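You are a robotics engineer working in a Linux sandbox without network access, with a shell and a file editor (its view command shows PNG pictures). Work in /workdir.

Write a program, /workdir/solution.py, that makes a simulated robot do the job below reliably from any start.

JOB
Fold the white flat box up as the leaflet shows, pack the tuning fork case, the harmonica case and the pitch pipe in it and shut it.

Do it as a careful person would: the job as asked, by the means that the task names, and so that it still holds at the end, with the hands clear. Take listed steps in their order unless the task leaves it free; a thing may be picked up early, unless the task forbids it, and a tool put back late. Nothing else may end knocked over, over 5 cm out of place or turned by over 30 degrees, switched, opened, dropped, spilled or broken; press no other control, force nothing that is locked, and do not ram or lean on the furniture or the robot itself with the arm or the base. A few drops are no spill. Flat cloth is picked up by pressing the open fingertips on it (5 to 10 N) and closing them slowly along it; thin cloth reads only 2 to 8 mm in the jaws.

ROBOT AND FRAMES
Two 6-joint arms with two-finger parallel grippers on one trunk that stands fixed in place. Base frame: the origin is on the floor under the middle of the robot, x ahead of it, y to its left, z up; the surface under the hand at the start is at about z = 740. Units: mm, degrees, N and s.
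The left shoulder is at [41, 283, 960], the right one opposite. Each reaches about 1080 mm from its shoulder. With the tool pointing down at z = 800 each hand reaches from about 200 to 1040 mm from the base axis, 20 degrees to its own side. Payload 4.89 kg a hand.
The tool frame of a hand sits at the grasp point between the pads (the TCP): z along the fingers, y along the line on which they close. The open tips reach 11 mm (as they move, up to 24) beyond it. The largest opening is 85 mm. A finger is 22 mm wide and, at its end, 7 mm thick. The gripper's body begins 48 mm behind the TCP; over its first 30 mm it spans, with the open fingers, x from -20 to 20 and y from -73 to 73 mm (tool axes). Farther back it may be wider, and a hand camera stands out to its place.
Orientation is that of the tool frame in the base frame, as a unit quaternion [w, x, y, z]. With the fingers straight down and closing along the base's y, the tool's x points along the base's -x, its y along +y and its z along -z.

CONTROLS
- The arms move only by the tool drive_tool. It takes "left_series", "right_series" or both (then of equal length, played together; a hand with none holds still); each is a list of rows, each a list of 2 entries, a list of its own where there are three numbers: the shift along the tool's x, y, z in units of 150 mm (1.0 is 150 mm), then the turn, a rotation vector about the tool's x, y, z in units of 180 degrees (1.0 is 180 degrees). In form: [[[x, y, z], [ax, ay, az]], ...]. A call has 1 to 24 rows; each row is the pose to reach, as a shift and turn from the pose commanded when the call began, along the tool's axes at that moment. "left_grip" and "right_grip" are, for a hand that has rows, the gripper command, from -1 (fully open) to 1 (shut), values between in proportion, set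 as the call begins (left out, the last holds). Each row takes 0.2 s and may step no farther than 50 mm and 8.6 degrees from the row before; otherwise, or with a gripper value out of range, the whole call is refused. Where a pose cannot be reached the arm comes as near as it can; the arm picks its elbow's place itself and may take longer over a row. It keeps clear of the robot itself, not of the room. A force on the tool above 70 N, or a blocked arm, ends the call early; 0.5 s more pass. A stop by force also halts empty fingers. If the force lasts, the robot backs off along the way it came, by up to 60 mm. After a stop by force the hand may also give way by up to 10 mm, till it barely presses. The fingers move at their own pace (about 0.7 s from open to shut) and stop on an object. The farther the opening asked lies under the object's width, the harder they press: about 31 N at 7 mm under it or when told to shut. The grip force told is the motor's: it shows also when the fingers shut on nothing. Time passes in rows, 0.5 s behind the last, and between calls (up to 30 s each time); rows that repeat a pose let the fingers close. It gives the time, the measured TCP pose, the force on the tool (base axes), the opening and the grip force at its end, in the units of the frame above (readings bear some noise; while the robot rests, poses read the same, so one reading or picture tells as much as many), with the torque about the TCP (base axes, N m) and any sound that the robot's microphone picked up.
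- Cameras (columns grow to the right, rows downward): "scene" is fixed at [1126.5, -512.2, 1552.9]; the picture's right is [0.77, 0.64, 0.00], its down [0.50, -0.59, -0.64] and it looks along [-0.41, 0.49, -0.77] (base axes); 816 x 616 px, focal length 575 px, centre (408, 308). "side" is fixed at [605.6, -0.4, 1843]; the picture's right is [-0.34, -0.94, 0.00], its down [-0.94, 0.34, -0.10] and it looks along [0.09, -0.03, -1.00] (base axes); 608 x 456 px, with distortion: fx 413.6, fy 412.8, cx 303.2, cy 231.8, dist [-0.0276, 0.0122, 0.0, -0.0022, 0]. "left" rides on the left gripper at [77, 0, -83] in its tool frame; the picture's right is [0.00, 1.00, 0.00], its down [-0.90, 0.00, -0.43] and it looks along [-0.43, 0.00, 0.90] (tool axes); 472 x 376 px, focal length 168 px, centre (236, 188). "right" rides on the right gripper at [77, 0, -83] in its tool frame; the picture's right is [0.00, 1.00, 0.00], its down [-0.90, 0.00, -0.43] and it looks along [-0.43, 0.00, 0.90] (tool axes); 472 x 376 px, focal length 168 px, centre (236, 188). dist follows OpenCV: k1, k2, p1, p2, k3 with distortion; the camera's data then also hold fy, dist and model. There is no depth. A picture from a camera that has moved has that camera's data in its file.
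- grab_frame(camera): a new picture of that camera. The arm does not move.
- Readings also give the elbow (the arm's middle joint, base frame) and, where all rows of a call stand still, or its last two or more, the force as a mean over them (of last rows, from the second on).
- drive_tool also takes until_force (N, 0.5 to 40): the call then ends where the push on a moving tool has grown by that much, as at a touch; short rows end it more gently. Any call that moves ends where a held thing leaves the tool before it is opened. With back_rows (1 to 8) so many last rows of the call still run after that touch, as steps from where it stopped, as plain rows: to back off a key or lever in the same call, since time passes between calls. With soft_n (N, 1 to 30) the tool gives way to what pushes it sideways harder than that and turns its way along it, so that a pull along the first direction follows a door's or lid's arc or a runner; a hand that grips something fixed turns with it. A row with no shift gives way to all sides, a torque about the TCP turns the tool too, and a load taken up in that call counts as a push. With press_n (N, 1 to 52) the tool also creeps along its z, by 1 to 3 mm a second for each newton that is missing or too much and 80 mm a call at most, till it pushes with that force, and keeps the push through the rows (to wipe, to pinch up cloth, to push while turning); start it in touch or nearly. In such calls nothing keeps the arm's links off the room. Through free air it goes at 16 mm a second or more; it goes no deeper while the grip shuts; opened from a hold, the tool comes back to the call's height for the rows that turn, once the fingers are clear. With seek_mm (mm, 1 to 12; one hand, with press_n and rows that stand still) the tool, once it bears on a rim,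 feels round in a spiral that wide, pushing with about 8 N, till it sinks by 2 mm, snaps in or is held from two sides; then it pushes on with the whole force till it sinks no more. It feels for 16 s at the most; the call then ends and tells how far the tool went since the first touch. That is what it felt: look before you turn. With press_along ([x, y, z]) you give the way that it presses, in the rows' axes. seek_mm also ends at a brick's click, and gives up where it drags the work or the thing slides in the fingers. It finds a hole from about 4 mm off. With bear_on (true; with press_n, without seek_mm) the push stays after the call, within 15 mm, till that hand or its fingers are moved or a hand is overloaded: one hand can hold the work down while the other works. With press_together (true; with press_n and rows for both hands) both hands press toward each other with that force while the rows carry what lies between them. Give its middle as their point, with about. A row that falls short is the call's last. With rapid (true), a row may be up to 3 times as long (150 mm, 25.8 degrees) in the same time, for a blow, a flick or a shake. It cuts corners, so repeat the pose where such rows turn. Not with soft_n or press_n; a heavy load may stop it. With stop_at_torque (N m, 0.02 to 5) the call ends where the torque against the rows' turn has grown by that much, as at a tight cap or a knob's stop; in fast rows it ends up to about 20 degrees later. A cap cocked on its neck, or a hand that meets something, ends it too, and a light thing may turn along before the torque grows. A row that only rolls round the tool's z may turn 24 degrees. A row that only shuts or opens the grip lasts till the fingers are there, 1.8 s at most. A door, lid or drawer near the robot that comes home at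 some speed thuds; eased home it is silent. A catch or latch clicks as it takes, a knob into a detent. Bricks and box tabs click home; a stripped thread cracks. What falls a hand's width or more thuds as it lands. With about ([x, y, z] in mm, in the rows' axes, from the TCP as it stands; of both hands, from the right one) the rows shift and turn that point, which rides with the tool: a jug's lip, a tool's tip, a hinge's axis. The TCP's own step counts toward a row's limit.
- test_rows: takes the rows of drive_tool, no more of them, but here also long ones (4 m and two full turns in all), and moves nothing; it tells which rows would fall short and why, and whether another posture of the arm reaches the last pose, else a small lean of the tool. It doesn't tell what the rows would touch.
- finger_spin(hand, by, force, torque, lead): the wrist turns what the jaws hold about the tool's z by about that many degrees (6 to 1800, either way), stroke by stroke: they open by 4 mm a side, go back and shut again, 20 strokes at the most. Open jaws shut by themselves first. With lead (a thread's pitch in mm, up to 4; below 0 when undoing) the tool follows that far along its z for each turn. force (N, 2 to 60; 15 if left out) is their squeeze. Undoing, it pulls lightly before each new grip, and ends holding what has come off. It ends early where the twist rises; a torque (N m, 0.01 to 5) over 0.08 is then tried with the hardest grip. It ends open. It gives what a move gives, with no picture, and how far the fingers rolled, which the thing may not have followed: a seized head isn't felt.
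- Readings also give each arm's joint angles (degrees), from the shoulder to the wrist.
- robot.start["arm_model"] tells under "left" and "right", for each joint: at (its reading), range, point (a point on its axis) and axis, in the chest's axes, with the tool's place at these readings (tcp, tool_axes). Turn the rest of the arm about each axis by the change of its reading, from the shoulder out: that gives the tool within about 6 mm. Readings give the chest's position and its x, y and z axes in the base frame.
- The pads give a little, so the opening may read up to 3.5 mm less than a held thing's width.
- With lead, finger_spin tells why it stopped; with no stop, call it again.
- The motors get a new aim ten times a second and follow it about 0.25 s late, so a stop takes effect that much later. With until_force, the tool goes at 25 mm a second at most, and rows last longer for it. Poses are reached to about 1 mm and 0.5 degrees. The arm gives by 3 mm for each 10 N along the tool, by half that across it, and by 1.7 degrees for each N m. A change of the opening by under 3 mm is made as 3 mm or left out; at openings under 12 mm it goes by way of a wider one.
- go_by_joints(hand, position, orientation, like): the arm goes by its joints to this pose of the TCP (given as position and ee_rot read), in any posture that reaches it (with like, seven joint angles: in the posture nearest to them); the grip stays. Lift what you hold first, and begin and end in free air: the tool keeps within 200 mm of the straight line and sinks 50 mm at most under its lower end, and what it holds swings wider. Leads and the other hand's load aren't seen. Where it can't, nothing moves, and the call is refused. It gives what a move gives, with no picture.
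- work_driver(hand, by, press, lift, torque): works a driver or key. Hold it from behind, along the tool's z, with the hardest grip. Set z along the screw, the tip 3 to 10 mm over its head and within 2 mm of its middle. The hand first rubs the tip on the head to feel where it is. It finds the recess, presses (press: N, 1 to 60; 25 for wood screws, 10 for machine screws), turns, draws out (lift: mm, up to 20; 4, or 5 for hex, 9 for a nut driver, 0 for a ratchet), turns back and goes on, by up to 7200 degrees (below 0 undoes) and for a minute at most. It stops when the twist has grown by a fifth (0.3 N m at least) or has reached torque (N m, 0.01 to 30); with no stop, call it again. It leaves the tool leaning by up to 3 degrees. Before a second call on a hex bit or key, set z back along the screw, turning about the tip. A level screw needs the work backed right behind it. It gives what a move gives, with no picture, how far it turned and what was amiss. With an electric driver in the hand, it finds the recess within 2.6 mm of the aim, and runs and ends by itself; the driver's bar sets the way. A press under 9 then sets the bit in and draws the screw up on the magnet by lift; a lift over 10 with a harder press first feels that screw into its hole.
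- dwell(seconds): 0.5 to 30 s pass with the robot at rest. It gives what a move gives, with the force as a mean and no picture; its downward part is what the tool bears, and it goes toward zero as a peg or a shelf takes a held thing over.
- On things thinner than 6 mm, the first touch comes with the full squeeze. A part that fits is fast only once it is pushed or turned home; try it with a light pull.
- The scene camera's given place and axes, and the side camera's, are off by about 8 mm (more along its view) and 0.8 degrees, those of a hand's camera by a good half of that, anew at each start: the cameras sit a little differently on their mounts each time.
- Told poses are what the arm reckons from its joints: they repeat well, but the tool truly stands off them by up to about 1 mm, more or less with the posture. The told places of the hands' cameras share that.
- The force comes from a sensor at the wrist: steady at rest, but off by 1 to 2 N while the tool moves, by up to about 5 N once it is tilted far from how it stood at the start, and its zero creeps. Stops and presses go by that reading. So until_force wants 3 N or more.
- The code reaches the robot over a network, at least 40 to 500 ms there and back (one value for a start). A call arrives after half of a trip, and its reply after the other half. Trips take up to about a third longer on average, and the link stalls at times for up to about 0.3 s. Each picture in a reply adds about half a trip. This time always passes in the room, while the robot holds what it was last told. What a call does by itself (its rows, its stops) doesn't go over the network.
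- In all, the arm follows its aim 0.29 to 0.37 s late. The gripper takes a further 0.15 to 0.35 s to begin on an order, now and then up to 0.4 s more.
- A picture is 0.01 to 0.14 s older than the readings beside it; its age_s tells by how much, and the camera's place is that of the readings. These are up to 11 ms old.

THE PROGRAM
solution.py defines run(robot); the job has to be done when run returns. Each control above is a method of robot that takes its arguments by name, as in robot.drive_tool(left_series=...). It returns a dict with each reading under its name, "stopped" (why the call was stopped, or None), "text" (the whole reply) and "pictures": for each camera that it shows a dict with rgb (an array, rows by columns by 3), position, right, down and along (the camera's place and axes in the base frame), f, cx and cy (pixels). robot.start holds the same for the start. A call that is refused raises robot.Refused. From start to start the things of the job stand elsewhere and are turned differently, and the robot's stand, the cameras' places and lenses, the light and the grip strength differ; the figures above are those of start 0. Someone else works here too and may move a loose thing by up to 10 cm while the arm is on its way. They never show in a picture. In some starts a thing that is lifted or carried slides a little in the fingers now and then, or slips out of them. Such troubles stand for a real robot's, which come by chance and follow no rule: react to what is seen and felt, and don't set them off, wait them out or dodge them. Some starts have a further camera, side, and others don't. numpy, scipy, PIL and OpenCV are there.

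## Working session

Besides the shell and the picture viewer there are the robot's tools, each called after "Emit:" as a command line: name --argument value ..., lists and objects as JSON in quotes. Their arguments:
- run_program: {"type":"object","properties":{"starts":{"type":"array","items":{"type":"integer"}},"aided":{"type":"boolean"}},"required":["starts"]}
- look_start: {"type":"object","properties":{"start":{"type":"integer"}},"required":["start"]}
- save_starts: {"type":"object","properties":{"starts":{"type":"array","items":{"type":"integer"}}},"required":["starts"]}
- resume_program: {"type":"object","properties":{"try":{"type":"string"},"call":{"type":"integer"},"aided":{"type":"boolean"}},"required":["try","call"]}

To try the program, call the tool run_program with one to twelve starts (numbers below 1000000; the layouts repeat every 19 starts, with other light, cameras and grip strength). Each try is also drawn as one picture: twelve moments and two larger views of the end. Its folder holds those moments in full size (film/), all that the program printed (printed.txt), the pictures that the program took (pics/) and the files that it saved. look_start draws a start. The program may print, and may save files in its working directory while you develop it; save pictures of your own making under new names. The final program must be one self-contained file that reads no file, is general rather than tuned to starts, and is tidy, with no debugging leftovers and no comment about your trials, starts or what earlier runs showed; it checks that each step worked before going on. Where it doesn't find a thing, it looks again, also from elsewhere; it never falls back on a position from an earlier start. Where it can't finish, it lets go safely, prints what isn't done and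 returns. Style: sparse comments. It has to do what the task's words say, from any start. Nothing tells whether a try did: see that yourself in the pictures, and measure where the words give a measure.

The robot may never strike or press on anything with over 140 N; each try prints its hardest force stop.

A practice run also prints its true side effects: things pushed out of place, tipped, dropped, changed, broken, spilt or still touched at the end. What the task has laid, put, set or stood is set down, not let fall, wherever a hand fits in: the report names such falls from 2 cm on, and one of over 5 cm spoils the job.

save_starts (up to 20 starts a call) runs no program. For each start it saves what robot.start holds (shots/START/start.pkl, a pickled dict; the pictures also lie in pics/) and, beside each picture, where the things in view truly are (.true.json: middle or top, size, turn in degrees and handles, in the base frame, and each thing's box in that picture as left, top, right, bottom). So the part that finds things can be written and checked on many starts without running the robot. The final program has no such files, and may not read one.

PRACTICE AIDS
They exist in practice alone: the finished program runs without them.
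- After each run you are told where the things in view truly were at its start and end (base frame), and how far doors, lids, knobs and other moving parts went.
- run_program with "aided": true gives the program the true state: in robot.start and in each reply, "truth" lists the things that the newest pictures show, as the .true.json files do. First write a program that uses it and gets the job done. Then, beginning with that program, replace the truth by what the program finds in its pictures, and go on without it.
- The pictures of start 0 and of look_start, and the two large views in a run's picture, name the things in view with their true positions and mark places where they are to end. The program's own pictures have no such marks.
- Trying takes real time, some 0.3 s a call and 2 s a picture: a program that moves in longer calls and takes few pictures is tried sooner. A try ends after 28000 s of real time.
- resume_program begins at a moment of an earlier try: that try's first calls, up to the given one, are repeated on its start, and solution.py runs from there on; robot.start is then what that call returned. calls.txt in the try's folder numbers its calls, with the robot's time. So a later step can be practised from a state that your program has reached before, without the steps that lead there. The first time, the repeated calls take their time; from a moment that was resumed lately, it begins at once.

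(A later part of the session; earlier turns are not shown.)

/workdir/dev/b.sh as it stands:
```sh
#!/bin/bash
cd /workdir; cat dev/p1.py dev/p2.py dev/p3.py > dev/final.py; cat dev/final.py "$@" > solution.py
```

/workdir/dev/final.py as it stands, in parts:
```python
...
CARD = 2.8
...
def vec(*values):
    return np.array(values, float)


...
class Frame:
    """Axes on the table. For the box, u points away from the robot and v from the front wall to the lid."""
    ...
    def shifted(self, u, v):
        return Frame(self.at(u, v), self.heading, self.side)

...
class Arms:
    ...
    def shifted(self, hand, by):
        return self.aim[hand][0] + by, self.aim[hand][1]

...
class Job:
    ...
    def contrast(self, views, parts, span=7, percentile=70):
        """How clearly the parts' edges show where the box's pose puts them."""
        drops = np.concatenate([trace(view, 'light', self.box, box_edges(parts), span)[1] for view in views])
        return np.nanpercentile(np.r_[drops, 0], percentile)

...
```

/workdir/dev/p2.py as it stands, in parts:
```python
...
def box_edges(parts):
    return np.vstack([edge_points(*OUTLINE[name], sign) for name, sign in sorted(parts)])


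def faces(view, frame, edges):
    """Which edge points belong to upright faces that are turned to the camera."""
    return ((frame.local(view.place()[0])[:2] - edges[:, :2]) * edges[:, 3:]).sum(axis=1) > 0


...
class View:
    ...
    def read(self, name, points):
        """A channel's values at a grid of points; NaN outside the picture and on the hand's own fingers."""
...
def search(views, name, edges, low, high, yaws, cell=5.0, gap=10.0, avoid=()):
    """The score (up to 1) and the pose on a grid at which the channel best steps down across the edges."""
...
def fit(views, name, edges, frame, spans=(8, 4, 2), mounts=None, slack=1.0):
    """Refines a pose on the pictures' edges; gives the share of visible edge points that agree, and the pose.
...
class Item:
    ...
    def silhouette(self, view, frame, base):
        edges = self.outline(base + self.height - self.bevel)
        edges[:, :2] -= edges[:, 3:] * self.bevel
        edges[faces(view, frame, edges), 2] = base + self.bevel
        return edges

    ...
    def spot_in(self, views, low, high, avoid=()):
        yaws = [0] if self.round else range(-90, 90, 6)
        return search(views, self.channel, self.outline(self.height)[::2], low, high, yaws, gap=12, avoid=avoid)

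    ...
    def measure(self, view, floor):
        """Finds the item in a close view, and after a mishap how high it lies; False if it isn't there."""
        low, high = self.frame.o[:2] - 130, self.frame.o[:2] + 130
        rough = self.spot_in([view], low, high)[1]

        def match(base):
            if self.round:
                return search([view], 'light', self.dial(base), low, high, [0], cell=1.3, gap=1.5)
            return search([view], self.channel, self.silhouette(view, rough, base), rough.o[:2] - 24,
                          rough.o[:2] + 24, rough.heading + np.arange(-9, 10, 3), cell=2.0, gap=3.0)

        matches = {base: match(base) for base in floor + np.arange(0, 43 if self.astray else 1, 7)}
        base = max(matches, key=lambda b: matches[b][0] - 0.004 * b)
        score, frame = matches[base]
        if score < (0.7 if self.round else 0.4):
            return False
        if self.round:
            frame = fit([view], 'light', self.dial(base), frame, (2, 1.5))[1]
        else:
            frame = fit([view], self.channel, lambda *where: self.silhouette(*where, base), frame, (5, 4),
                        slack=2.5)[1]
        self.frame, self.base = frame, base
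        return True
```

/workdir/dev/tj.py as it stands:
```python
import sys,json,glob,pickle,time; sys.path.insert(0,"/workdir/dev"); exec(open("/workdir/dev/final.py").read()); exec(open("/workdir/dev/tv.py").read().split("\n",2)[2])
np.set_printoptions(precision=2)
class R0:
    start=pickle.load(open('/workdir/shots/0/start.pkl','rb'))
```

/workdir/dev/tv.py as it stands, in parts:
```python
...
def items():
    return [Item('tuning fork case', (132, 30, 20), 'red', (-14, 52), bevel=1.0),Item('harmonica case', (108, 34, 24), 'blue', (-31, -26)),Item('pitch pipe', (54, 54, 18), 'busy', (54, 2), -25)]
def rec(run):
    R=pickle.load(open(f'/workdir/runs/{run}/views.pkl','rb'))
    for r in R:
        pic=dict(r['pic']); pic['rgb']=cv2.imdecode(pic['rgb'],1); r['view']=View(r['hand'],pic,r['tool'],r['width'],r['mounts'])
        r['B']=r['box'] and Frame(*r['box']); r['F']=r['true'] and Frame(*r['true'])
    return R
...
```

View /tmp/m.png

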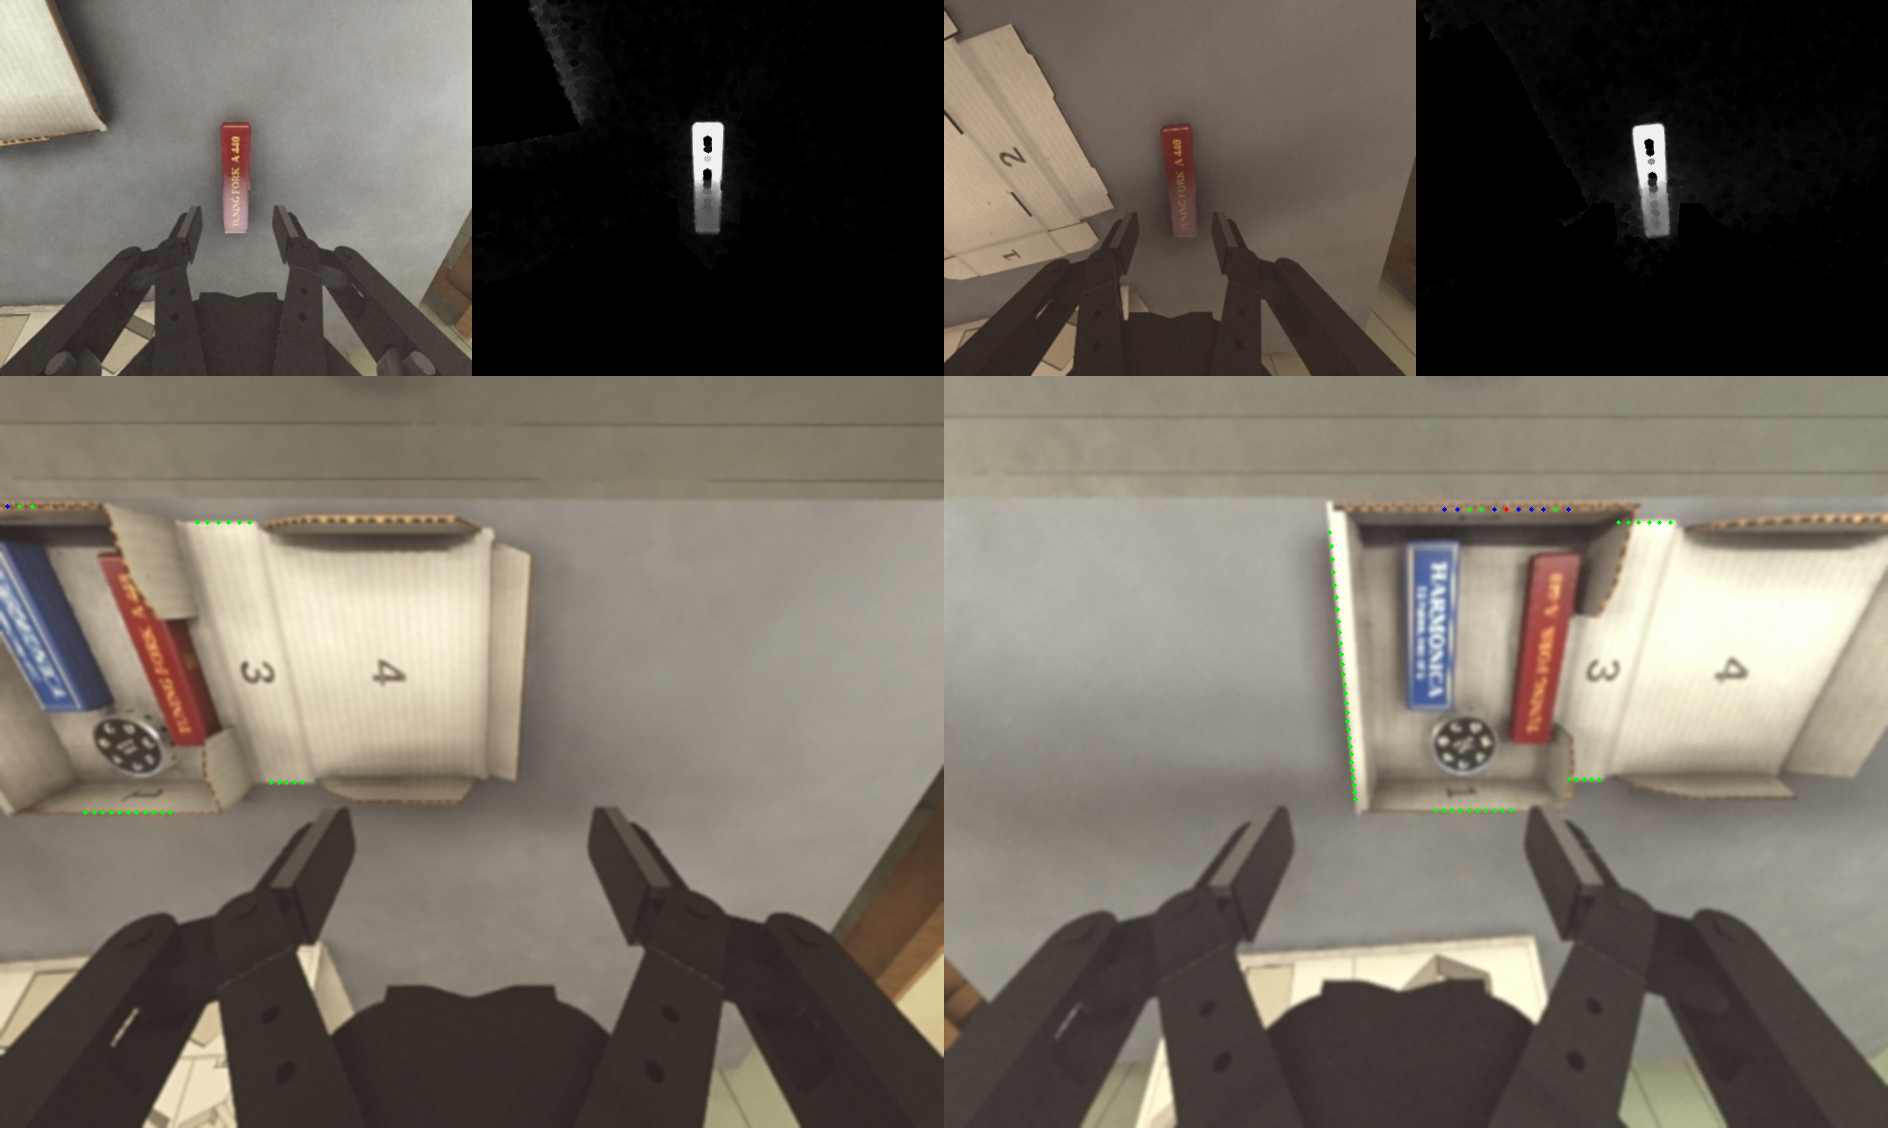

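```bash
cd /workdir; cat > /tmp/c.py <<'E'
exec(open('/workdir/dev/tj.py').read())
import re,os
from multiprocessing import Pool
def work(run):
    out=[]; R=rec(run)
    for r in R:
        if 'locate:' not in r['where'] or 'look_' in r['where']: continue
        v=r['view']; c=v.tool[0][:2]+v.tool[1][:2,2]*85
        for it in items()[:2]:
            known=r['items'][it.name][0]
            if known and np.abs(known[0]-c).max()>300:
                rough=it.spot_in([v],c-130,c+130)[1]
                s=search([v],it.channel,it.silhouette(v,rough,0),rough.o[:2]-24,rough.o[:2]+24,rough.heading+np.arange(-9,10,3),cell=2.,gap=3.)[0]
                out.append((it.channel,round(float(s),2),run,r['n']))
    # wrong box fits
    for a,b in zip(R,R[1:]):
        if 'relocate' in a['where'] and a['hand']=='left' and a['n']+1==b['n'] and a['n']%3==0:
            rows=box_edges(a['parts']); ed=lambda view,frame: rows[(rows[:,2]==CARD)|~faces(view,frame,rows)]
            for du,dv in ((0,35),(30,0),(0,-50),(-25,25)):
                ag,f=fit([a['view'],b['view']],'light',ed,a['B'].shifted(du,dv),(12,6,3),slack=1.5)
                if np.linalg.norm(f.o-a['B'].o)>12: out.append(('box%d'%len(a['parts'])+'r'*(('rim',1) in a['parts']),round(float(ag),2),run,a['n'],du,dv))
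    return out
runs=[os.path.basename(d) for d in sorted(glob.glob('/workdir/runs/03[58]_*')) if os.path.exists(d+'/views.pkl')]
with Pool(2) as p: O=sum(p.map(work,runs),[])
for k in sorted({o[0] for o in O}):
    L=sorted(o[1:] for o in O if o[0]==k); print(k,len(L),L[-4:])
E
time python3 /tmp/c.py
```

```text
blue 100 [(0.1, '035_start113', 235), (0.1, '038_start203', 206), (0.11, '035_start102', 211), (0.17, '035_start98', 210)]
box4r 40 [(0.56, '038_start208', 195, 0, 35), (0.6, '035_start106', 198, 0, 35), (0.6, '038_start206', 180, 0, 35), (0.64, '035_start111', 189, 0, 35)]
box6 47 [(0.26, '038_start200', 66, 30, 0), (0.27, '038_start204', 66, 0, -50), (0.27, '038_start204', 81, 0, -50), (0.28, '038_start204', 111, 0, -50)]
box6r 154 [(0.6, '035_start104', 213, 30, 0), (0.6, '035_start111', 192, 30, 0), (0.6, '038_start206', 183, 30, 0), (0.61, '035_start106', 201, 30, 0)]
box7 14 [(0.37, '035_start105', 51, 0, -50), (0.38, '038_start201', 78, 0, -50), (0.39, '038_start200', 51, 0, -50), (0.4, '038_start204', 51, 0, -50)]
box7r 32 [(0.42, '035_start106', 168, 0, 35), (0.42, '038_start208', 165, 30, 0), (0.43, '035_start106', 168, 30, 0), (0.43, '035_start111', 159, 30, 0)]
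box8 80 [(0.43, '035_start102', 24, 0, -50), (0.43, '035_start105', 24, 0, 35), (0.44, '038_start207', 39, 0, 35), (0.48, '038_start200', 24, 0, 35)]
box8r 36 [(0.39, '035_start102', 150, 0, 35), (0.39, '035_start104', 150, 0, 35), (0.4, '035_start106', 153, 0, 35), (0.4, '038_start209', 153, 0, 35)]
red 129 [(0.06, '038_start207', 20), (0.06, '038_start210', 263), (0.07, '035_start111', 247), (0.08, '038_start206', 229)]
real	0m12.215s
user	0m22.444s
sys	0m0.702s
```

```bash
cd /workdir; sed -i 's/if score < (0.7 if self.round else 0.4):/if score < (0.7 if self.round else 0.3):/' dev/p2.py; dev/b.sh; cat > /tmp/d.py <<'E'
exec(open('/workdir/dev/tj.py').read())
import os
out=[];inn=[]
for d in sorted(glob.glob('/workdir/runs/03[458]_*')):
    R=rec(os.path.basename(d)); j=Job(R0)
    for tag,L in (('fold_sides',out),('fold_ears',inn)):
        S=[i for i,r in enumerate(R) if r['where'].startswith(tag)]
        S=S[-2:] if tag=='fold_sides' else S[:2]
        if S[-1]+1>=len(R): continue
        j.box=R[S[-1]+1]['B']; V=[R[i]['view'] for i in S]
        for s in (-1,1):
            o,i=j.contrast(V,[('ear out',s)]),j.contrast(V,[('ear in',s)])
            L.append((round(float(o-i),2),round(float(o),2),round(float(i),2),s,d[-8:]))
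print('ears out',sorted(out)[:8],'min out',sorted(o[1] for o in out)[:8],sep='\n')
print('ears in',sorted(inn)[-5:],'max out',sorted(o[1] for o in inn)[-8:],sep='\n')
E
python3 /tmp/d.py
```

```text
ears out
[(0.06, 0.09, 0.03, 1, 'start205'), (0.09, 0.14, 0.05, 1, 'start204'), (0.12, 0.16, 0.04, 1, 'start203'), (0.13, 0.16, 0.03, 1, '_start98'), (0.15, 0.21, 0.06, 1, 'start201'), (0.18, 0.22, 0.04, 1, 'start210'), (0.19, 0.23, 0.04, 1, 'start105'), (0.19, 0.25, 0.06, 1, 'start211')]
min out
[0.09, 0.14, 0.16, 0.16, 0.21, 0.22, 0.23, 0.23]
ears in
[(-0.21, 0.0, 0.22, 1, 'start207'), (-0.17, 0.0, 0.18, 1, '_start55'), (-0.17, 0.01, 0.17, 1, '_start52'), (-0.17, 0.01, 0.18, 1, '_start96'), (-0.12, 0.01, 0.14, 1, 'start210')]
max out
[0.13, 0.14, 0.15, 0.16, 0.17, 0.18, 0.19, 0.2]
```

```bash
cd /workdir; cat > /tmp/e.py <<'E'
exec(open('/workdir/dev/tj.py').read())
import re,os
from multiprocessing import Pool
def work(run):
    out=[]; log=open(f'/workdir/runs/{run}/log.txt').read(); R=rec(run)
    locs={int(n):(vec(float(x),float(y)),float(b)) for n,x,y,b in re.findall(r'loc #(\d+) pitc \[\s*(\S+)\s+(\S+?)\s*\] \S+ base (\d+)',log)}
    if run=='038_start210': locs.update({n:(vec(767.4,-63.7),3) for n in (249,256,277)})
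    for r in R:
        if r['n'] in locs and r['items']['pitch pipe'][0]:
            p,b=locs[r['n']]; floor=CARD if b else 0.
            it=items()[2]; it.frame=Frame(*r['items']['pitch pipe'][0]); it.astray=True
            ok=it.measure(r['view'],floor)
            # the same, if the pipe lay 21 mm higher than the assumed floor
            it2=items()[2]; it2.frame=Frame(*r['items']['pitch pipe'][0]); it2.astray=True; ok2=it2.measure(r['view'],floor-21)
            out.append((ok,round(it.base-floor),round(float(np.linalg.norm(it.frame.o[:2]-p)),1),ok2,round(it2.base-floor)))
    return out
runs=[os.path.basename(d) for d in sorted(glob.glob('/workdir/runs/03[58]_*'))]
with Pool(2) as p: O=sum(p.map(work,runs),[])
from collections import Counter
print(Counter((o[0],o[1]) for o in O), max(o[2] for o in O), Counter(o[3:] for o in O))
E
time python3 /tmp/e.py
```

```text
Counter({(True, 0): 86}) 0.6 Counter({(True, 0): 53, (True, -7): 33})
real	0m44.460s
user	1m22.775s
sys	0m1.233s
```

```bash
cd /workdir; dev/b.sh dev/spy.py; awk 'length>120' dev/final.py
```

```text
(no output)
```

Emit:
run_program --starts '[212,213,214,215,216,217,218,229,321,304,337,449]' --aided false

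```text
start 212: the program ran to its end; ended at 562 s after 290 calls; force stops 0; side effects: none; picture: runs/039_start212/film.png
truly, at the start (base frame, mm): white flat box middle [706.0, -64.0, 741.0], turned 24.0 degrees; tuning fork case middle [860.0, 430.0, 750.0], turned -72.0 degrees; white flat box inside top [705.0, -63.0, 743.0], turned 24.0 degrees; harmonica case middle [746.0, -302.0, 752.0], turned 59.0 degrees; pitch pipe middle [854.0, -306.0, 749.0], turned 55.0 degrees; white flat box lid flap middle [583.0, 212.0, 741.0], turned to 0.0 degrees (shut 90.0, open 0.0); white flat box lid middle [622.0, 124.0, 741.0], turned to -0.0 degrees (shut 90.0, open 0.0); white flat box left lid wing middle [520.0, 82.0, 741.0], turned to 0.0 degrees (shut 90.0, open 0.0); white flat box right lid wing middle [722.0, 172.0, 741.0], turned to 0.0 degrees (shut 90.0, open 0.0); white flat box back wall middle [663.0, 32.0, 741.0], turned to -0.0 degrees (shut 90.0, open 0.0); white flat box left back ear middle [553.0, -17.0, 741.0], turned to 0.0 degrees (shut 90.0, open 0.0); white flat box left front ear middle [639.0, -211.0, 741.0], turned to -0.0 degrees (shut 90.0, open 0.0); white flat box inner wall middle [770.0, -211.0, 741.0], turned to -0.0 degrees (shut 90.0, open 0.0); white flat box right back ear middle [773.0, 81.0, 741.0], turned to 0.0 degrees (shut 90.0, open 0.0); white flat box wall top middle [759.0, -186.0, 741.0], turned to -0.0 degrees (shut 90.0, open 0.0); white flat box front wall middle [748.0, -161.0, 741.0], turned to -0.0 degrees (shut 90.0, open 0.0)
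truly, at the end (base frame, mm): white flat box middle [660.0, -63.0, 741.0], turned -1.0 degrees; tuning fork case middle [649.0, -9.0, 753.0], turned 0.0 degrees; white flat box inside top [660.0, -61.0, 743.0], turned -1.0 degrees; harmonica case middle [629.0, -88.0, 755.0], turned -1.0 degrees; pitch pipe middle [715.0, -61.0, 752.0], turned 30.0 degrees; white flat box wall top middle [660.0, -141.0, 790.0], turned to 87.8 degrees (shut 90.0, open 0.0); white flat box left front ear middle [592.0, -141.0, 765.0], turned to 89.6 degrees (shut 90.0, open 0.0); white flat box front wall middle [660.0, -145.0, 766.0], turned to 89.4 degrees (shut 90.0, open 0.0); white flat box inner wall middle [660.0, -137.0, 766.0], turned to 91.3 degrees (shut 90.0, open 0.0); white flat box lid flap middle [660.0, -133.0, 763.0], turned to 84.7 degrees (shut 90.0, open 0.0); white flat box right front ear middle [727.0, -142.0, 766.0], turned to 89.6 degrees (shut 90.0, open 0.0); white flat box lid middle [660.0, -56.0, 786.0], turned to 94.9 degrees (shut 90.0, open 0.0); white flat box left side middle [564.0, -62.0, 766.0], turned to 90.1 degrees (shut 90.0, open 0.0); white flat box left lid wing middle [568.0, -57.0, 768.0], turned to 89.2 degrees (shut 90.0, open 0.0); white flat box right side middle [757.0, -64.0, 766.0], turned to 89.7 degrees (shut 90.0, open 0.0); white flat box right lid wing middle [752.0, -59.0, 768.0], turned to 90.0 degrees (shut 90.0, open 0.0)
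truly, parts that move: white flat box lid flap turns from 90 (shut) to 0 (open) degrees: 0 at the start, 0 to 113.5 on the way, 84.7 at the end; white flat box lid turns from 90 (shut) to 0 (open) degrees: -0 at the start, -0.8 to 95 on the way, 94.9 at the end; white flat box left lid wing turns from 90 (shut) to 0 (open) degrees: 0 at the start, -0.1 to 171.3 on the way, 89.2 at the end; white flat box right lid wing turns from 90 (shut) to 0 (open) degrees: 0 at the start, 0 to 172 on the way, 90 at the end; white flat box back wall turns from 90 (shut) to 0 (open) degrees: -0 at the start, -0.1 to 90.6 on the way, 87.5 at the end; white flat box left back ear turns from 90 (shut) to 0 (open) degrees: 0 at the start, -78.7 to 172 on the way, 89.4 at the end; white flat box left front ear turns from 90 (shut) to 0 (open) degrees: -0 at the start, -78.7 to 144.9 on the way, 89.6 at the end; white flat box inner wall turns from 90 (shut) to 0 (open) degrees: -0 at the start, -3.4 to 108 on the way, 91.3 at the end
  take missed
The box is folded, packed and shut.
end #290 t562 cpu 10

start 213: the program ran to its end; ended at 513 s after 284 calls; force stops 0; side effects: none; picture: runs/039_start213/film.png
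truly, at the start (base frame, mm): white flat box middle [682.0, -114.0, 741.0], turned 15.0 degrees; tuning fork case middle [608.0, 295.0, 750.0], turned 20.0 degrees; white flat box inside top [681.0, -112.0, 743.0], turned 15.0 degrees; harmonica case middle [605.0, -416.0, 752.0], turned -155.0 degrees; pitch pipe middle [792.0, -398.0, 749.0], turned -47.0 degrees; white flat box lid flap middle [605.0, 179.0, 741.0], turned to 0.0 degrees (shut 90.0, open 0.0); white flat box left lid wing middle [522.0, 61.0, 741.0], turned to 0.0 degrees (shut 90.0, open 0.0); white flat box lid middle [630.0, 86.0, 741.0], turned to 0.0 degrees (shut 90.0, open 0.0); white flat box left back ear middle [539.0, -43.0, 741.0], turned to 0.0 degrees (shut 90.0, open 0.0); white flat box back wall middle [655.0, -12.0, 741.0], turned to -0.0 degrees (shut 90.0, open 0.0); white flat box right lid wing middle [736.0, 117.0, 741.0], turned to 0.0 degrees (shut 90.0, open 0.0); white flat box right back ear middle [772.0, 19.0, 741.0], turned to 0.0 degrees (shut 90.0, open 0.0); white flat box left side middle [565.0, -144.0, 741.0], turned to 0.0 degrees (shut 90.0, open 0.0); white flat box left front ear middle [593.0, -248.0, 741.0], turned to -0.0 degrees (shut 90.0, open 0.0); white flat box inner wall middle [723.0, -269.0, 741.0], turned to 0.0 degrees (shut 90.0, open 0.0); white flat box right side middle [799.0, -83.0, 741.0], turned to 0.0 degrees (shut 90.0, open 0.0)
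truly, at the end (base frame, mm): white flat box middle [611.0, -81.0, 741.0], turned 0.0 degrees; tuning fork case middle [598.0, -29.0, 753.0], turned -1.0 degrees; white flat box inside top [611.0, -79.0, 743.0], turned 0.0 degrees; harmonica case middle [579.0, -106.0, 755.0], turned 180.0 degrees; pitch pipe middle [664.0, -79.0, 752.0], turned -72.0 degrees; white flat box wall top middle [610.0, -160.0, 790.0], turned to 88.4 degrees (shut 90.0, open 0.0); white flat box front wall middle [610.0, -163.0, 766.0], turned to 89.4 degrees (shut 90.0, open 0.0); white flat box inner wall middle [610.0, -156.0, 766.0], turned to 90.7 degrees (shut 90.0, open 0.0); white flat box left front ear middle [543.0, -159.0, 766.0], turned to 89.6 degrees (shut 90.0, open 0.0); white flat box lid flap middle [610.0, -151.0, 763.0], turned to 84.7 degrees (shut 90.0, open 0.0); white flat box right front ear middle [677.0, -160.0, 766.0], turned to 89.6 degrees (shut 90.0, open 0.0); white flat box lid middle [611.0, -74.0, 786.0], turned to 94.9 degrees (shut 90.0, open 0.0); white flat box left side middle [514.0, -81.0, 766.0], turned to 90.0 degrees (shut 90.0, open 0.0); white flat box left lid wing middle [518.0, -76.0, 768.0], turned to 89.5 degrees (shut 90.0, open 0.0); white flat box right side middle [707.0, -82.0, 766.0], turned to 89.7 degrees (shut 90.0, open 0.0); white flat box right lid wing middle [703.0, -77.0, 768.0], turned to 89.5 degrees (shut 90.0, open 0.0)
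truly, parts that move: white flat box lid flap turns from 90 (shut) to 0 (open) degrees: 0 at the start, 0 to 112.3 on the way, 84.7 at the end; white flat box left lid wing turns from 90 (shut) to 0 (open) degrees: 0 at the start, 0 to 172 on the way, 89.5 at the end; white flat box lid turns from 90 (shut) to 0 (open) degrees: 0 at the start, -0.9 to 95 on the way, 94.9 at the end; white flat box left back ear turns from 90 (shut) to 0 (open) degrees: 0 at the start, -78.8 to 172 on the way, 89.4 at the end; white flat box back wall turns from 90 (shut) to 0 (open) degrees: -0 at the start, -0.1 to 90.6 on the way, 87.5 at the end; white flat box right lid wing turns from 90 (shut) to 0 (open) degrees: 0 at the start, 0 to 172 on the way, 89.5 at the end; white flat box right back ear turns from 90 (shut) to 0 (open) degrees: 0 at the start, -72.5 to 172 on the way, 89.4 at the end; white flat box left side turns from 90 (shut) to 0 (open) degrees: 0 at the start, -0.9 to 161.3 on the way, 90 at the end
The box is folded, packed and shut.
end #284 t513 cpu 10

start 214: the program ran to its end; ended at 593 s after 307 calls; force stops 0; side effects: none; picture: runs/039_start214/film.png
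truly, at the start (base frame, mm): white flat box middle [784.0, 138.0, 741.0], turned 124.0 degrees; tuning fork case middle [601.0, 315.0, 750.0], turned 117.0 degrees; white flat box inside top [782.0, 137.0, 743.0], turned 124.0 degrees; harmonica case middle [644.0, -291.0, 752.0], turned -151.0 degrees; pitch pipe middle [845.0, -280.0, 749.0], turned -23.0 degrees; white flat box right side middle [716.0, 237.0, 741.0], turned to 0.0 degrees (shut 90.0, open 0.0); white flat box right back ear middle [629.0, 178.0, 741.0], turned to 0.0 degrees (shut 90.0, open 0.0); white flat box right front ear middle [805.0, 298.0, 741.0], turned to -0.0 degrees (shut 90.0, open 0.0); white flat box lid flap middle [534.0, -33.0, 741.0], turned to 0.0 degrees (shut 90.0, open 0.0); white flat box left lid wing middle [673.0, -71.0, 741.0], turned to 0.0 degrees (shut 90.0, open 0.0); white flat box right lid wing middle [549.0, 111.0, 741.0], turned to 0.0 degrees (shut 90.0, open 0.0); white flat box back wall middle [696.0, 78.0, 741.0], turned to -0.0 degrees (shut 90.0, open 0.0); white flat box lid middle [613.0, 22.0, 741.0], turned to 0.0 degrees (shut 90.0, open 0.0); white flat box front wall middle [871.0, 197.0, 741.0], turned to -0.0 degrees (shut 90.0, open 0.0)
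truly, at the end (base frame, mm): white flat box middle [607.0, 82.0, 741.0], turned -179.0 degrees; tuning fork case middle [593.0, 30.0, 753.0], turned -180.0 degrees; white flat box inside top [607.0, 81.0, 743.0], turned -179.0 degrees; harmonica case middle [574.0, 107.0, 755.0], turned -179.0 degrees; pitch pipe middle [661.0, 82.0, 752.0], turned 3.0 degrees; white flat box wall top middle [606.0, 161.0, 790.0], turned to 88.7 degrees (shut 90.0, open 0.0); white flat box front wall middle [606.0, 164.0, 766.0], turned to 89.4 degrees (shut 90.0, open 0.0); white flat box inner wall middle [606.0, 157.0, 766.0], turned to 90.4 degrees (shut 90.0, open 0.0); white flat box lid flap middle [606.0, 152.0, 763.0], turned to 84.7 degrees (shut 90.0, open 0.0); white flat box right front ear middle [539.0, 160.0, 765.0], turned to 89.6 degrees (shut 90.0, open 0.0); white flat box left front ear middle [673.0, 162.0, 766.0], turned to 89.6 degrees (shut 90.0, open 0.0); white flat box lid middle [607.0, 75.0, 786.0], turned to 94.9 degrees (shut 90.0, open 0.0); white flat box right side middle [511.0, 81.0, 766.0], turned to 90.3 degrees (shut 90.0, open 0.0); white flat box right lid wing middle [515.0, 76.0, 768.0], turned to 89.8 degrees (shut 90.0, open 0.0); white flat box left side middle [704.0, 83.0, 766.0], turned to 90.0 degrees (shut 90.0, open 0.0); white flat box left lid wing middle [699.0, 79.0, 768.0], turned to 89.8 degrees (shut 90.0, open 0.0)
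truly, parts that move: white flat box right side turns from 90 (shut) to 0 (open) degrees: 0 at the start, -1.4 to 161.5 on the way, 90.3 at the end; white flat box right back ear turns from 90 (shut) to 0 (open) degrees: 0 at the start, -78.9 to 172 on the way, 89.4 at the end; white flat box right front ear turns from 90 (shut) to 0 (open) degrees: -0 at the start, -78.9 to 145.2 on the way, 89.6 at the end; white flat box lid flap turns from 90 (shut) to 0 (open) degrees: 0 at the start, -0.1 to 112.1 on the way, 84.7 at the end; white flat box left lid wing turns from 90 (shut) to 0 (open) degrees: 0 at the start, 0 to 172 on the way, 89.8 at the end; white flat box right lid wing turns from 90 (shut) to 0 (open) degrees: 0 at the start, 0 to 172 on the way, 89.8 at the end; white flat box back wall turns from 90 (shut) to 0 (open) degrees: -0 at the start, -0.1 to 90.6 on the way, 87.5 at the end; white flat box lid turns from 90 (shut) to 0 (open) degrees: 0 at the start, -0.8 to 95 on the way, 94.9 at the end
The box is folded, packed and shut.
end #307 t592 cpu 11

start 215: the program ran to its end; ended at 502 s after 274 calls; force stops 0; side effects: none; picture: runs/039_start215/film.png
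truly, at the start (base frame, mm): white flat box middle [642.0, 105.0, 741.0], turned 4.0 degrees; tuning fork case middle [675.0, 518.0, 750.0], turned -69.0 degrees; white flat box inside top [642.0, 107.0, 743.0], turned 4.0 degrees; harmonica case middle [618.0, -307.0, 752.0], turned -158.0 degrees; pitch pipe middle [906.0, -155.0, 749.0], turned -155.0 degrees; white flat box lid middle [628.0, 311.0, 741.0], turned to 0.0 degrees (shut 90.0, open 0.0); white flat box left lid wing middle [518.0, 307.0, 741.0], turned to 0.0 degrees (shut 90.0, open 0.0); white flat box lid flap middle [622.0, 407.0, 741.0], turned to 0.0 degrees (shut 90.0, open 0.0); white flat box back wall middle [635.0, 211.0, 741.0], turned to -0.0 degrees (shut 90.0, open 0.0); white flat box left back ear middle [515.0, 202.0, 741.0], turned to 0.0 degrees (shut 90.0, open 0.0); white flat box right lid wing middle [738.0, 321.0, 741.0], turned to 0.0 degrees (shut 90.0, open 0.0); white flat box right back ear middle [755.0, 218.0, 741.0], turned to 0.0 degrees (shut 90.0, open 0.0); white flat box left side middle [521.0, 97.0, 741.0], turned to 0.0 degrees (shut 90.0, open 0.0); white flat box inner wall middle [652.0, -54.0, 741.0], turned to 0.0 degrees (shut 90.0, open 0.0); white flat box right side middle [762.0, 113.0, 741.0], turned to 0.0 degrees (shut 90.0, open 0.0); white flat box wall top middle [651.0, -28.0, 741.0], turned to -0.0 degrees (shut 90.0, open 0.0)
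truly, at the end (base frame, mm): white flat box middle [558.0, -16.0, 741.0], turned -1.0 degrees; white flat box inside top [558.0, -14.0, 743.0], turned -1.0 degrees; harmonica case middle [525.0, -41.0, 755.0], turned 180.0 degrees; pitch pipe middle [612.0, -15.0, 752.0], turned 180.0 degrees; white flat box wall top middle [557.0, -95.0, 790.0], turned to 88.0 degrees (shut 90.0, open 0.0); white flat box front wall middle [557.0, -98.0, 766.0], turned to 89.4 degrees (shut 90.0, open 0.0); white flat box right front ear middle [625.0, -95.0, 766.0], turned to 89.6 degrees (shut 90.0, open 0.0); white flat box inner wall middle [557.0, -91.0, 766.0], turned to 91.1 degrees (shut 90.0, open 0.0); white flat box lid flap middle [557.0, -86.0, 763.0], turned to 84.7 degrees (shut 90.0, open 0.0); white flat box left front ear middle [490.0, -94.0, 765.0], turned to 89.6 degrees (shut 90.0, open 0.0); white flat box back wall middle [559.0, 67.0, 766.0], turned to 87.5 degrees (shut 90.0, open 0.0); white flat box right back ear middle [628.0, 62.0, 766.0], turned to 89.4 degrees (shut 90.0, open 0.0); white flat box left back ear middle [489.0, 63.0, 765.0], turned to 89.4 degrees (shut 90.0, open 0.0); white flat box lid middle [558.0, -9.0, 786.0], turned to 94.9 degrees (shut 90.0, open 0.0); white flat box right side middle [655.0, -17.0, 766.0], turned to 89.7 degrees (shut 90.0, open 0.0); white flat box right lid wing middle [650.0, -12.0, 768.0], turned to 89.6 degrees (shut 90.0, open 0.0)
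truly, parts that move: white flat box lid turns from 90 (shut) to 0 (open) degrees: 0 at the start, -1.1 to 95 on the way, 94.9 at the end; white flat box left lid wing turns from 90 (shut) to 0 (open) degrees: 0 at the start, 0 to 171.4 on the way, 88.8 at the end; white flat box lid flap turns from 90 (shut) to 0 (open) degrees: 0 at the start, 0 to 112.5 on the way, 84.7 at the end; white flat box back wall turns from 90 (shut) to 0 (open) degrees: -0 at the start, -0.1 to 90.6 on the way, 87.5 at the end; white flat box left back ear turns from 90 (shut) to 0 (open) degrees: 0 at the start, -78.7 to 172 on the way, 89.4 at the end; white flat box right lid wing turns from 90 (shut) to 0 (open) degrees: 0 at the start, 0 to 172 on the way, 89.6 at the end; white flat box right back ear turns from 90 (shut) to 0 (open) degrees: 0 at the start, -71.9 to 172 on the way, 89.4 at the end; white flat box left side turns from 90 (shut) to 0 (open) degrees: 0 at the start, -2.1 to 161.2 on the way, 90 at the end
The box is folded, packed and shut.
end #274 t502 cpu 10

start 216: the program ran to its end; ended at 591 s after 289 calls; force stops 0; side effects: none; picture: runs/039_start216/film.png
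truly, at the start (base frame, mm): white flat box middle [736.0, -9.0, 741.0], turned -14.0 degrees; tuning fork case middle [824.0, 396.0, 750.0], turned 172.0 degrees; white flat box inside top [736.0, -7.0, 743.0], turned -14.0 degrees; harmonica case middle [831.0, -275.0, 752.0], turned 70.0 degrees; pitch pipe middle [659.0, -227.0, 749.0], turned -35.0 degrees; white flat box inner wall middle [698.0, -165.0, 741.0], turned to 0.0 degrees (shut 90.0, open 0.0); white flat box wall top middle [704.0, -138.0, 741.0], turned to -0.0 degrees (shut 90.0, open 0.0); white flat box front wall middle [711.0, -112.0, 741.0], turned to -0.0 degrees (shut 90.0, open 0.0); white flat box left front ear middle [593.0, -85.0, 741.0], turned to -0.0 degrees (shut 90.0, open 0.0); white flat box right front ear middle [827.0, -142.0, 741.0], turned to -0.0 degrees (shut 90.0, open 0.0); white flat box left lid wing middle [678.0, 220.0, 741.0], turned to 0.0 degrees (shut 90.0, open 0.0); white flat box left back ear middle [644.0, 122.0, 741.0], turned to 0.0 degrees (shut 90.0, open 0.0); white flat box left side middle [618.0, 19.0, 741.0], turned to 0.0 degrees (shut 90.0, open 0.0); white flat box lid middle [784.0, 191.0, 741.0], turned to 0.0 degrees (shut 90.0, open 0.0); white flat box right side middle [853.0, -38.0, 741.0], turned to 0.0 degrees (shut 90.0, open 0.0); white flat box lid flap middle [807.0, 285.0, 741.0], turned to 0.0 degrees (shut 90.0, open 0.0)
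truly, at the end (base frame, mm): white flat box middle [662.0, -11.0, 741.0], turned -1.0 degrees; tuning fork case middle [649.0, 41.0, 753.0], turned 179.0 degrees; white flat box inside top [662.0, -10.0, 743.0], turned -1.0 degrees; harmonica case middle [628.0, -37.0, 755.0], turned -1.0 degrees; pitch pipe middle [716.0, -11.0, 752.0], turned -60.0 degrees; white flat box wall top middle [660.0, -90.0, 790.0], turned to 88.1 degrees (shut 90.0, open 0.0); white flat box left front ear middle [593.0, -89.0, 765.0], turned to 89.6 degrees (shut 90.0, open 0.0); white flat box front wall middle [660.0, -93.0, 766.0], turned to 89.4 degrees (shut 90.0, open 0.0); white flat box inner wall middle [660.0, -86.0, 766.0], turned to 91.0 degrees (shut 90.0, open 0.0); white flat box lid flap middle [660.0, -82.0, 763.0], turned to 84.7 degrees (shut 90.0, open 0.0); white flat box left back ear middle [594.0, 68.0, 765.0], turned to 89.4 degrees (shut 90.0, open 0.0); white flat box back wall middle [663.0, 71.0, 766.0], turned to 87.5 degrees (shut 90.0, open 0.0); white flat box right front ear middle [727.0, -91.0, 765.0], turned to 89.6 degrees (shut 90.0, open 0.0); white flat box right back ear middle [733.0, 66.0, 765.0], turned to 89.4 degrees (shut 90.0, open 0.0); white flat box lid middle [662.0, -4.0, 786.0], turned to 94.9 degrees (shut 90.0, open 0.0); white flat box left side middle [565.0, -10.0, 766.0], turned to 90.3 degrees (shut 90.0, open 0.0)
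truly, parts that move: white flat box inner wall turns from 90 (shut) to 0 (open) degrees: 0 at the start, 0 to 107.5 on the way, 91 at the end; white flat box wall top turns from 90 (shut) to 0 (open) degrees: -0 at the start, -0.1 to 98.8 on the way, 88.1 at the end; white flat box front wall turns from 90 (shut) to 0 (open) degrees: -0 at the start, -0 to 91.2 on the way, 89.4 at the end; white flat box left front ear turns from 90 (shut) to 0 (open) degrees: -0 at the start, -78.4 to 145.3 on the way, 89.6 at the end; white flat box right front ear turns from 90 (shut) to 0 (open) degrees: -0 at the start, -73 to 145.2 on the way, 89.6 at the end; white flat box left lid wing turns from 90 (shut) to 0 (open) degrees: 0 at the start, 0 to 171.4 on the way, 89.9 at the end; white flat box left back ear turns from 90 (shut) to 0 (open) degrees: 0 at the start, -78.4 to 172 on the way, 89.4 at the end; white flat box left side turns from 90 (shut) to 0 (open) degrees: 0 at the start, -1.3 to 161.2 on the way, 90.3 at the end
The box is folded, packed and shut.
end #289 t591 cpu 11

start 217: the program ran to its end; ended at 599 s after 312 calls; force stops 0; side effects: none; picture: runs/039_start217/film.png
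truly, at the start (base frame, mm): white flat box middle [752.0, 59.0, 741.0], turned 50.0 degrees; tuning fork case middle [702.0, 476.0, 750.0], turned -24.0 degrees; white flat box inside top [751.0, 60.0, 743.0], turned 50.0 degrees; harmonica case middle [621.0, -311.0, 752.0], turned 69.0 degrees; pitch pipe middle [931.0, -316.0, 749.0], turned 90.0 degrees; white flat box lid flap middle [520.0, 253.0, 741.0], turned to 0.0 degrees (shut 90.0, open 0.0); white flat box lid middle [594.0, 191.0, 741.0], turned to -0.0 degrees (shut 90.0, open 0.0); white flat box right lid wing middle [662.0, 278.0, 741.0], turned to 0.0 degrees (shut 90.0, open 0.0); white flat box left lid wing middle [521.0, 109.0, 741.0], turned to 0.0 degrees (shut 90.0, open 0.0); white flat box back wall middle [671.0, 127.0, 741.0], turned to -0.0 degrees (shut 90.0, open 0.0); white flat box right back ear middle [749.0, 219.0, 741.0], turned to 0.0 degrees (shut 90.0, open 0.0); white flat box left back ear middle [594.0, 34.0, 741.0], turned to 0.0 degrees (shut 90.0, open 0.0); white flat box right side middle [829.0, 152.0, 741.0], turned to 0.0 degrees (shut 90.0, open 0.0); white flat box left front ear middle [757.0, -102.0, 741.0], turned to -0.0 degrees (shut 90.0, open 0.0); white flat box left side middle [675.0, -33.0, 741.0], turned to 0.0 degrees (shut 90.0, open 0.0)
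truly, at the end (base frame, mm): white flat box middle [661.0, -22.0, 741.0], turned -1.0 degrees; tuning fork case middle [648.0, 30.0, 753.0], turned -1.0 degrees; white flat box inside top [661.0, -20.0, 743.0], turned -1.0 degrees; harmonica case middle [629.0, -47.0, 755.0], turned -1.0 degrees; pitch pipe middle [715.0, -21.0, 752.0], turned 65.0 degrees; white flat box wall top middle [660.0, -101.0, 790.0], turned to 88.2 degrees (shut 90.0, open 0.0); white flat box left front ear middle [593.0, -100.0, 765.0], turned to 89.6 degrees (shut 90.0, open 0.0); white flat box front wall middle [660.0, -104.0, 766.0], turned to 89.4 degrees (shut 90.0, open 0.0); white flat box inner wall middle [660.0, -97.0, 766.0], turned to 91.0 degrees (shut 90.0, open 0.0); white flat box lid flap middle [660.0, -92.0, 763.0], turned to 84.7 degrees (shut 90.0, open 0.0); white flat box right front ear middle [727.0, -102.0, 766.0], turned to 89.6 degrees (shut 90.0, open 0.0); white flat box left back ear middle [593.0, 57.0, 765.0], turned to 89.4 degrees (shut 90.0, open 0.0); white flat box back wall middle [662.0, 60.0, 766.0], turned to 87.5 degrees (shut 90.0, open 0.0); white flat box right back ear middle [732.0, 55.0, 766.0], turned to 89.4 degrees (shut 90.0, open 0.0); white flat box lid middle [661.0, -15.0, 786.0], turned to 94.9 degrees (shut 90.0, open 0.0); white flat box left side middle [565.0, -21.0, 766.0], turned to 90.3 degrees (shut 90.0, open 0.0)
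truly, parts that move: white flat box lid flap turns from 90 (shut) to 0 (open) degrees: 0 at the start, 0 to 112.4 on the way, 84.7 at the end; white flat box lid turns from 90 (shut) to 0 (open) degrees: -0 at the start, -0.9 to 95 on the way, 94.9 at the end; white flat box right lid wing turns from 90 (shut) to 0 (open) degrees: 0 at the start, 0 to 172 on the way, 89.4 at the end; white flat box left lid wing turns from 90 (shut) to 0 (open) degrees: 0 at the start, 0 to 172 on the way, 88.9 at the end; white flat box back wall turns from 90 (shut) to 0 (open) degrees: -0 at the start, -0.1 to 90.6 on the way, 87.5 at the end; white flat box right back ear turns from 90 (shut) to 0 (open) degrees: 0 at the start, -71.8 to 172 on the way, 89.4 at the end; white flat box left back ear turns from 90 (shut) to 0 (open) degrees: 0 at the start, -78.7 to 172 on the way, 89.4 at the end; white flat box right side turns from 90 (shut) to 0 (open) degrees: 0 at the start, 0 to 160.1 on the way, 89.8 at the end
  fold (96.5, -25) gave 0.4 False
  fold (0, 282.6) gave -0.1 False
The box is folded, packed and shut.
end #312 t599 cpu 11

start 218: the program ran to its end; ended at 544 s after 315 calls; force stops 0; side effects: none; picture: runs/039_start218/film.png
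truly, at the start (base frame, mm): white flat box middle [789.0, 48.0, 741.0], turned 13.0 degrees; tuning fork case middle [644.0, 455.0, 750.0], turned -6.0 degrees; white flat box inside top [789.0, 49.0, 743.0], turned 13.0 degrees; harmonica case middle [750.0, -268.0, 752.0], turned -18.0 degrees; pitch pipe middle [562.0, -186.0, 749.0], turned 150.0 degrees; white flat box lid flap middle [720.0, 342.0, 741.0], turned to 0.0 degrees (shut 90.0, open 0.0); white flat box left front ear middle [697.0, -84.0, 741.0], turned to -0.0 degrees (shut 90.0, open 0.0); white flat box lid middle [742.0, 249.0, 741.0], turned to 0.0 degrees (shut 90.0, open 0.0); white flat box left lid wing middle [634.0, 226.0, 741.0], turned to 0.0 degrees (shut 90.0, open 0.0); white flat box right lid wing middle [849.0, 277.0, 741.0], turned to 0.0 degrees (shut 90.0, open 0.0); white flat box back wall middle [765.0, 151.0, 741.0], turned to -0.0 degrees (shut 90.0, open 0.0); white flat box left side middle [672.0, 20.0, 741.0], turned to 0.0 degrees (shut 90.0, open 0.0); white flat box left back ear middle [648.0, 123.0, 741.0], turned to 0.0 degrees (shut 90.0, open 0.0); white flat box inner wall middle [826.0, -108.0, 741.0], turned to 0.0 degrees (shut 90.0, open 0.0); white flat box wall top middle [820.0, -82.0, 741.0], turned to -0.0 degrees (shut 90.0, open 0.0); white flat box front wall middle [814.0, -55.0, 741.0], turned to -0.0 degrees (shut 90.0, open 0.0)
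truly, at the end (base frame, mm): white flat box middle [612.0, -15.0, 741.0], turned 0.0 degrees; tuning fork case middle [597.0, 38.0, 753.0], turned 0.0 degrees; white flat box inside top [612.0, -13.0, 743.0], turned 0.0 degrees; harmonica case middle [580.0, -41.0, 755.0], turned 0.0 degrees; pitch pipe middle [665.0, -14.0, 752.0], turned 123.0 degrees; white flat box wall top middle [612.0, -94.0, 790.0], turned to 88.4 degrees (shut 90.0, open 0.0); white flat box front wall middle [612.0, -97.0, 766.0], turned to 89.4 degrees (shut 90.0, open 0.0); white flat box inner wall middle [612.0, -90.0, 766.0], turned to 90.8 degrees (shut 90.0, open 0.0); white flat box left front ear middle [545.0, -94.0, 766.0], turned to 89.6 degrees (shut 90.0, open 0.0); white flat box lid flap middle [612.0, -85.0, 763.0], turned to 84.7 degrees (shut 90.0, open 0.0); white flat box right front ear middle [679.0, -93.0, 765.0], turned to 89.6 degrees (shut 90.0, open 0.0); white flat box back wall middle [612.0, 68.0, 766.0], turned to 87.5 degrees (shut 90.0, open 0.0); white flat box left back ear middle [542.0, 63.0, 765.0], turned to 89.4 degrees (shut 90.0, open 0.0); white flat box right back ear middle [681.0, 64.0, 765.0], turned to 89.5 degrees (shut 90.0, open 0.0); white flat box lid middle [612.0, -8.0, 786.0], turned to 94.9 degrees (shut 90.0, open 0.0); white flat box left side middle [516.0, -15.0, 766.0], turned to 89.9 degrees (shut 90.0, open 0.0)
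truly, parts that move: white flat box lid flap turns from 90 (shut) to 0 (open) degrees: 0 at the start, 0 to 114 on the way, 84.7 at the end; white flat box left front ear turns from 90 (shut) to 0 (open) degrees: -0 at the start, -78.5 to 143.6 on the way, 89.6 at the end; white flat box lid turns from 90 (shut) to 0 (open) degrees: 0 at the start, -0.8 to 95 on the way, 94.9 at the end; white flat box left lid wing turns from 90 (shut) to 0 (open) degrees: 0 at the start, 0 to 172 on the way, 88.8 at the end; white flat box right lid wing turns from 90 (shut) to 0 (open) degrees: 0 at the start, 0 to 172 on the way, 89.6 at the end; white flat box back wall turns from 90 (shut) to 0 (open) degrees: -0 at the start, -0.1 to 90.6 on the way, 87.5 at the end; white flat box left side turns from 90 (shut) to 0 (open) degrees: 0 at the start, -0.7 to 161.2 on the way, 89.9 at the end; white flat box left back ear turns from 90 (shut) to 0 (open) degrees: 0 at the start, -78.5 to 172 on the way, 89.4 at the end
  ! #233 pack:823/carry:769/bring:758 ['stopped in row 5 (left hand): the held thing left the tool; the commanded pose is now the measured one']
  slipped
The box is folded, packed and shut.
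end #315 t544 cpu 11

start 229: the program ran to its end; ended at 509 s after 278 calls; force stops 0; side effects: none; picture: runs/039_start229/film.png
truly, at the start (base frame, mm): white flat box middle [793.0, -28.0, 741.0], turned 26.0 degrees; tuning fork case middle [794.0, 371.0, 750.0], turned 103.0 degrees; white flat box inside top [792.0, -26.0, 743.0], turned 26.0 degrees; harmonica case middle [737.0, -357.0, 752.0], turned 173.0 degrees; pitch pipe middle [1031.0, -286.0, 749.0], turned -126.0 degrees; white flat box left lid wing middle [601.0, 110.0, 741.0], turned to 0.0 degrees (shut 90.0, open 0.0); white flat box left back ear middle [638.0, 13.0, 741.0], turned to 0.0 degrees (shut 90.0, open 0.0); white flat box lid middle [701.0, 157.0, 741.0], turned to -0.0 degrees (shut 90.0, open 0.0); white flat box lid flap middle [659.0, 243.0, 741.0], turned to 0.0 degrees (shut 90.0, open 0.0); white flat box left front ear middle [733.0, -178.0, 741.0], turned to -0.0 degrees (shut 90.0, open 0.0); white flat box back wall middle [746.0, 67.0, 741.0], turned to -0.0 degrees (shut 90.0, open 0.0); white flat box left side middle [685.0, -82.0, 741.0], turned to 0.0 degrees (shut 90.0, open 0.0); white flat box right lid wing middle [799.0, 209.0, 741.0], turned to 0.0 degrees (shut 90.0, open 0.0); white flat box inner wall middle [864.0, -171.0, 741.0], turned to -0.0 degrees (shut 90.0, open 0.0); white flat box wall top middle [852.0, -147.0, 741.0], turned to -0.0 degrees (shut 90.0, open 0.0); white flat box front wall middle [840.0, -123.0, 741.0], turned to -0.0 degrees (shut 90.0, open 0.0)
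truly, at the end (base frame, mm): white flat box middle [716.0, -67.0, 741.0], turned -1.0 degrees; tuning fork case middle [703.0, -14.0, 753.0], turned 180.0 degrees; white flat box inside top [716.0, -65.0, 743.0], turned -1.0 degrees; harmonica case middle [683.0, -93.0, 755.0], turned 179.0 degrees; pitch pipe middle [770.0, -65.0, 752.0], turned -151.0 degrees; white flat box left front ear middle [647.0, -145.0, 766.0], turned to 89.6 degrees (shut 90.0, open 0.0); white flat box wall top middle [715.0, -146.0, 790.0], turned to 88.2 degrees (shut 90.0, open 0.0); white flat box front wall middle [715.0, -149.0, 766.0], turned to 89.4 degrees (shut 90.0, open 0.0); white flat box inner wall middle [715.0, -142.0, 766.0], turned to 91.0 degrees (shut 90.0, open 0.0); white flat box lid flap middle [715.0, -137.0, 763.0], turned to 84.7 degrees (shut 90.0, open 0.0); white flat box right front ear middle [782.0, -146.0, 766.0], turned to 89.6 degrees (shut 90.0, open 0.0); white flat box left side middle [619.0, -66.0, 766.0], turned to 89.7 degrees (shut 90.0, open 0.0); white flat box left lid wing middle [623.0, -61.0, 768.0], turned to 89.2 degrees (shut 90.0, open 0.0); white flat box lid middle [716.0, -60.0, 786.0], turned to 94.9 degrees (shut 90.0, open 0.0); white flat box left back ear middle [647.0, 12.0, 766.0], turned to 89.4 degrees (shut 90.0, open 0.0); white flat box back wall middle [716.0, 16.0, 766.0], turned to 87.5 degrees (shut 90.0, open 0.0)
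truly, parts that move: white flat box left lid wing turns from 90 (shut) to 0 (open) degrees: 0 at the start, 0 to 172 on the way, 89.2 at the end; white flat box left back ear turns from 90 (shut) to 0 (open) degrees: 0 at the start, -78.7 to 172 on the way, 89.4 at the end; white flat box lid turns from 90 (shut) to 0 (open) degrees: -0 at the start, -0.8 to 95 on the way, 94.9 at the end; white flat box lid flap turns from 90 (shut) to 0 (open) degrees: 0 at the start, 0 to 112.4 on the way, 84.7 at the end; white flat box left front ear turns from 90 (shut) to 0 (open) degrees: -0 at the start, -78.7 to 145.3 on the way, 89.6 at the end; white flat box back wall turns from 90 (shut) to 0 (open) degrees: -0 at the start, -0.1 to 90.6 on the way, 87.5 at the end; white flat box left side turns from 90 (shut) to 0 (open) degrees: 0 at the start, -0.1 to 161.2 on the way, 89.7 at the end; white flat box right lid wing turns from 90 (shut) to 0 (open) degrees: 0 at the start, 0 to 172 on the way, 89.5 at the end
The box is folded, packed and shut.
end #278 t509 cpu 9

start 321: the program ran to its end; ended at 533 s after 298 calls; force stops 0; side effects: none; picture: runs/039_start321/film.png
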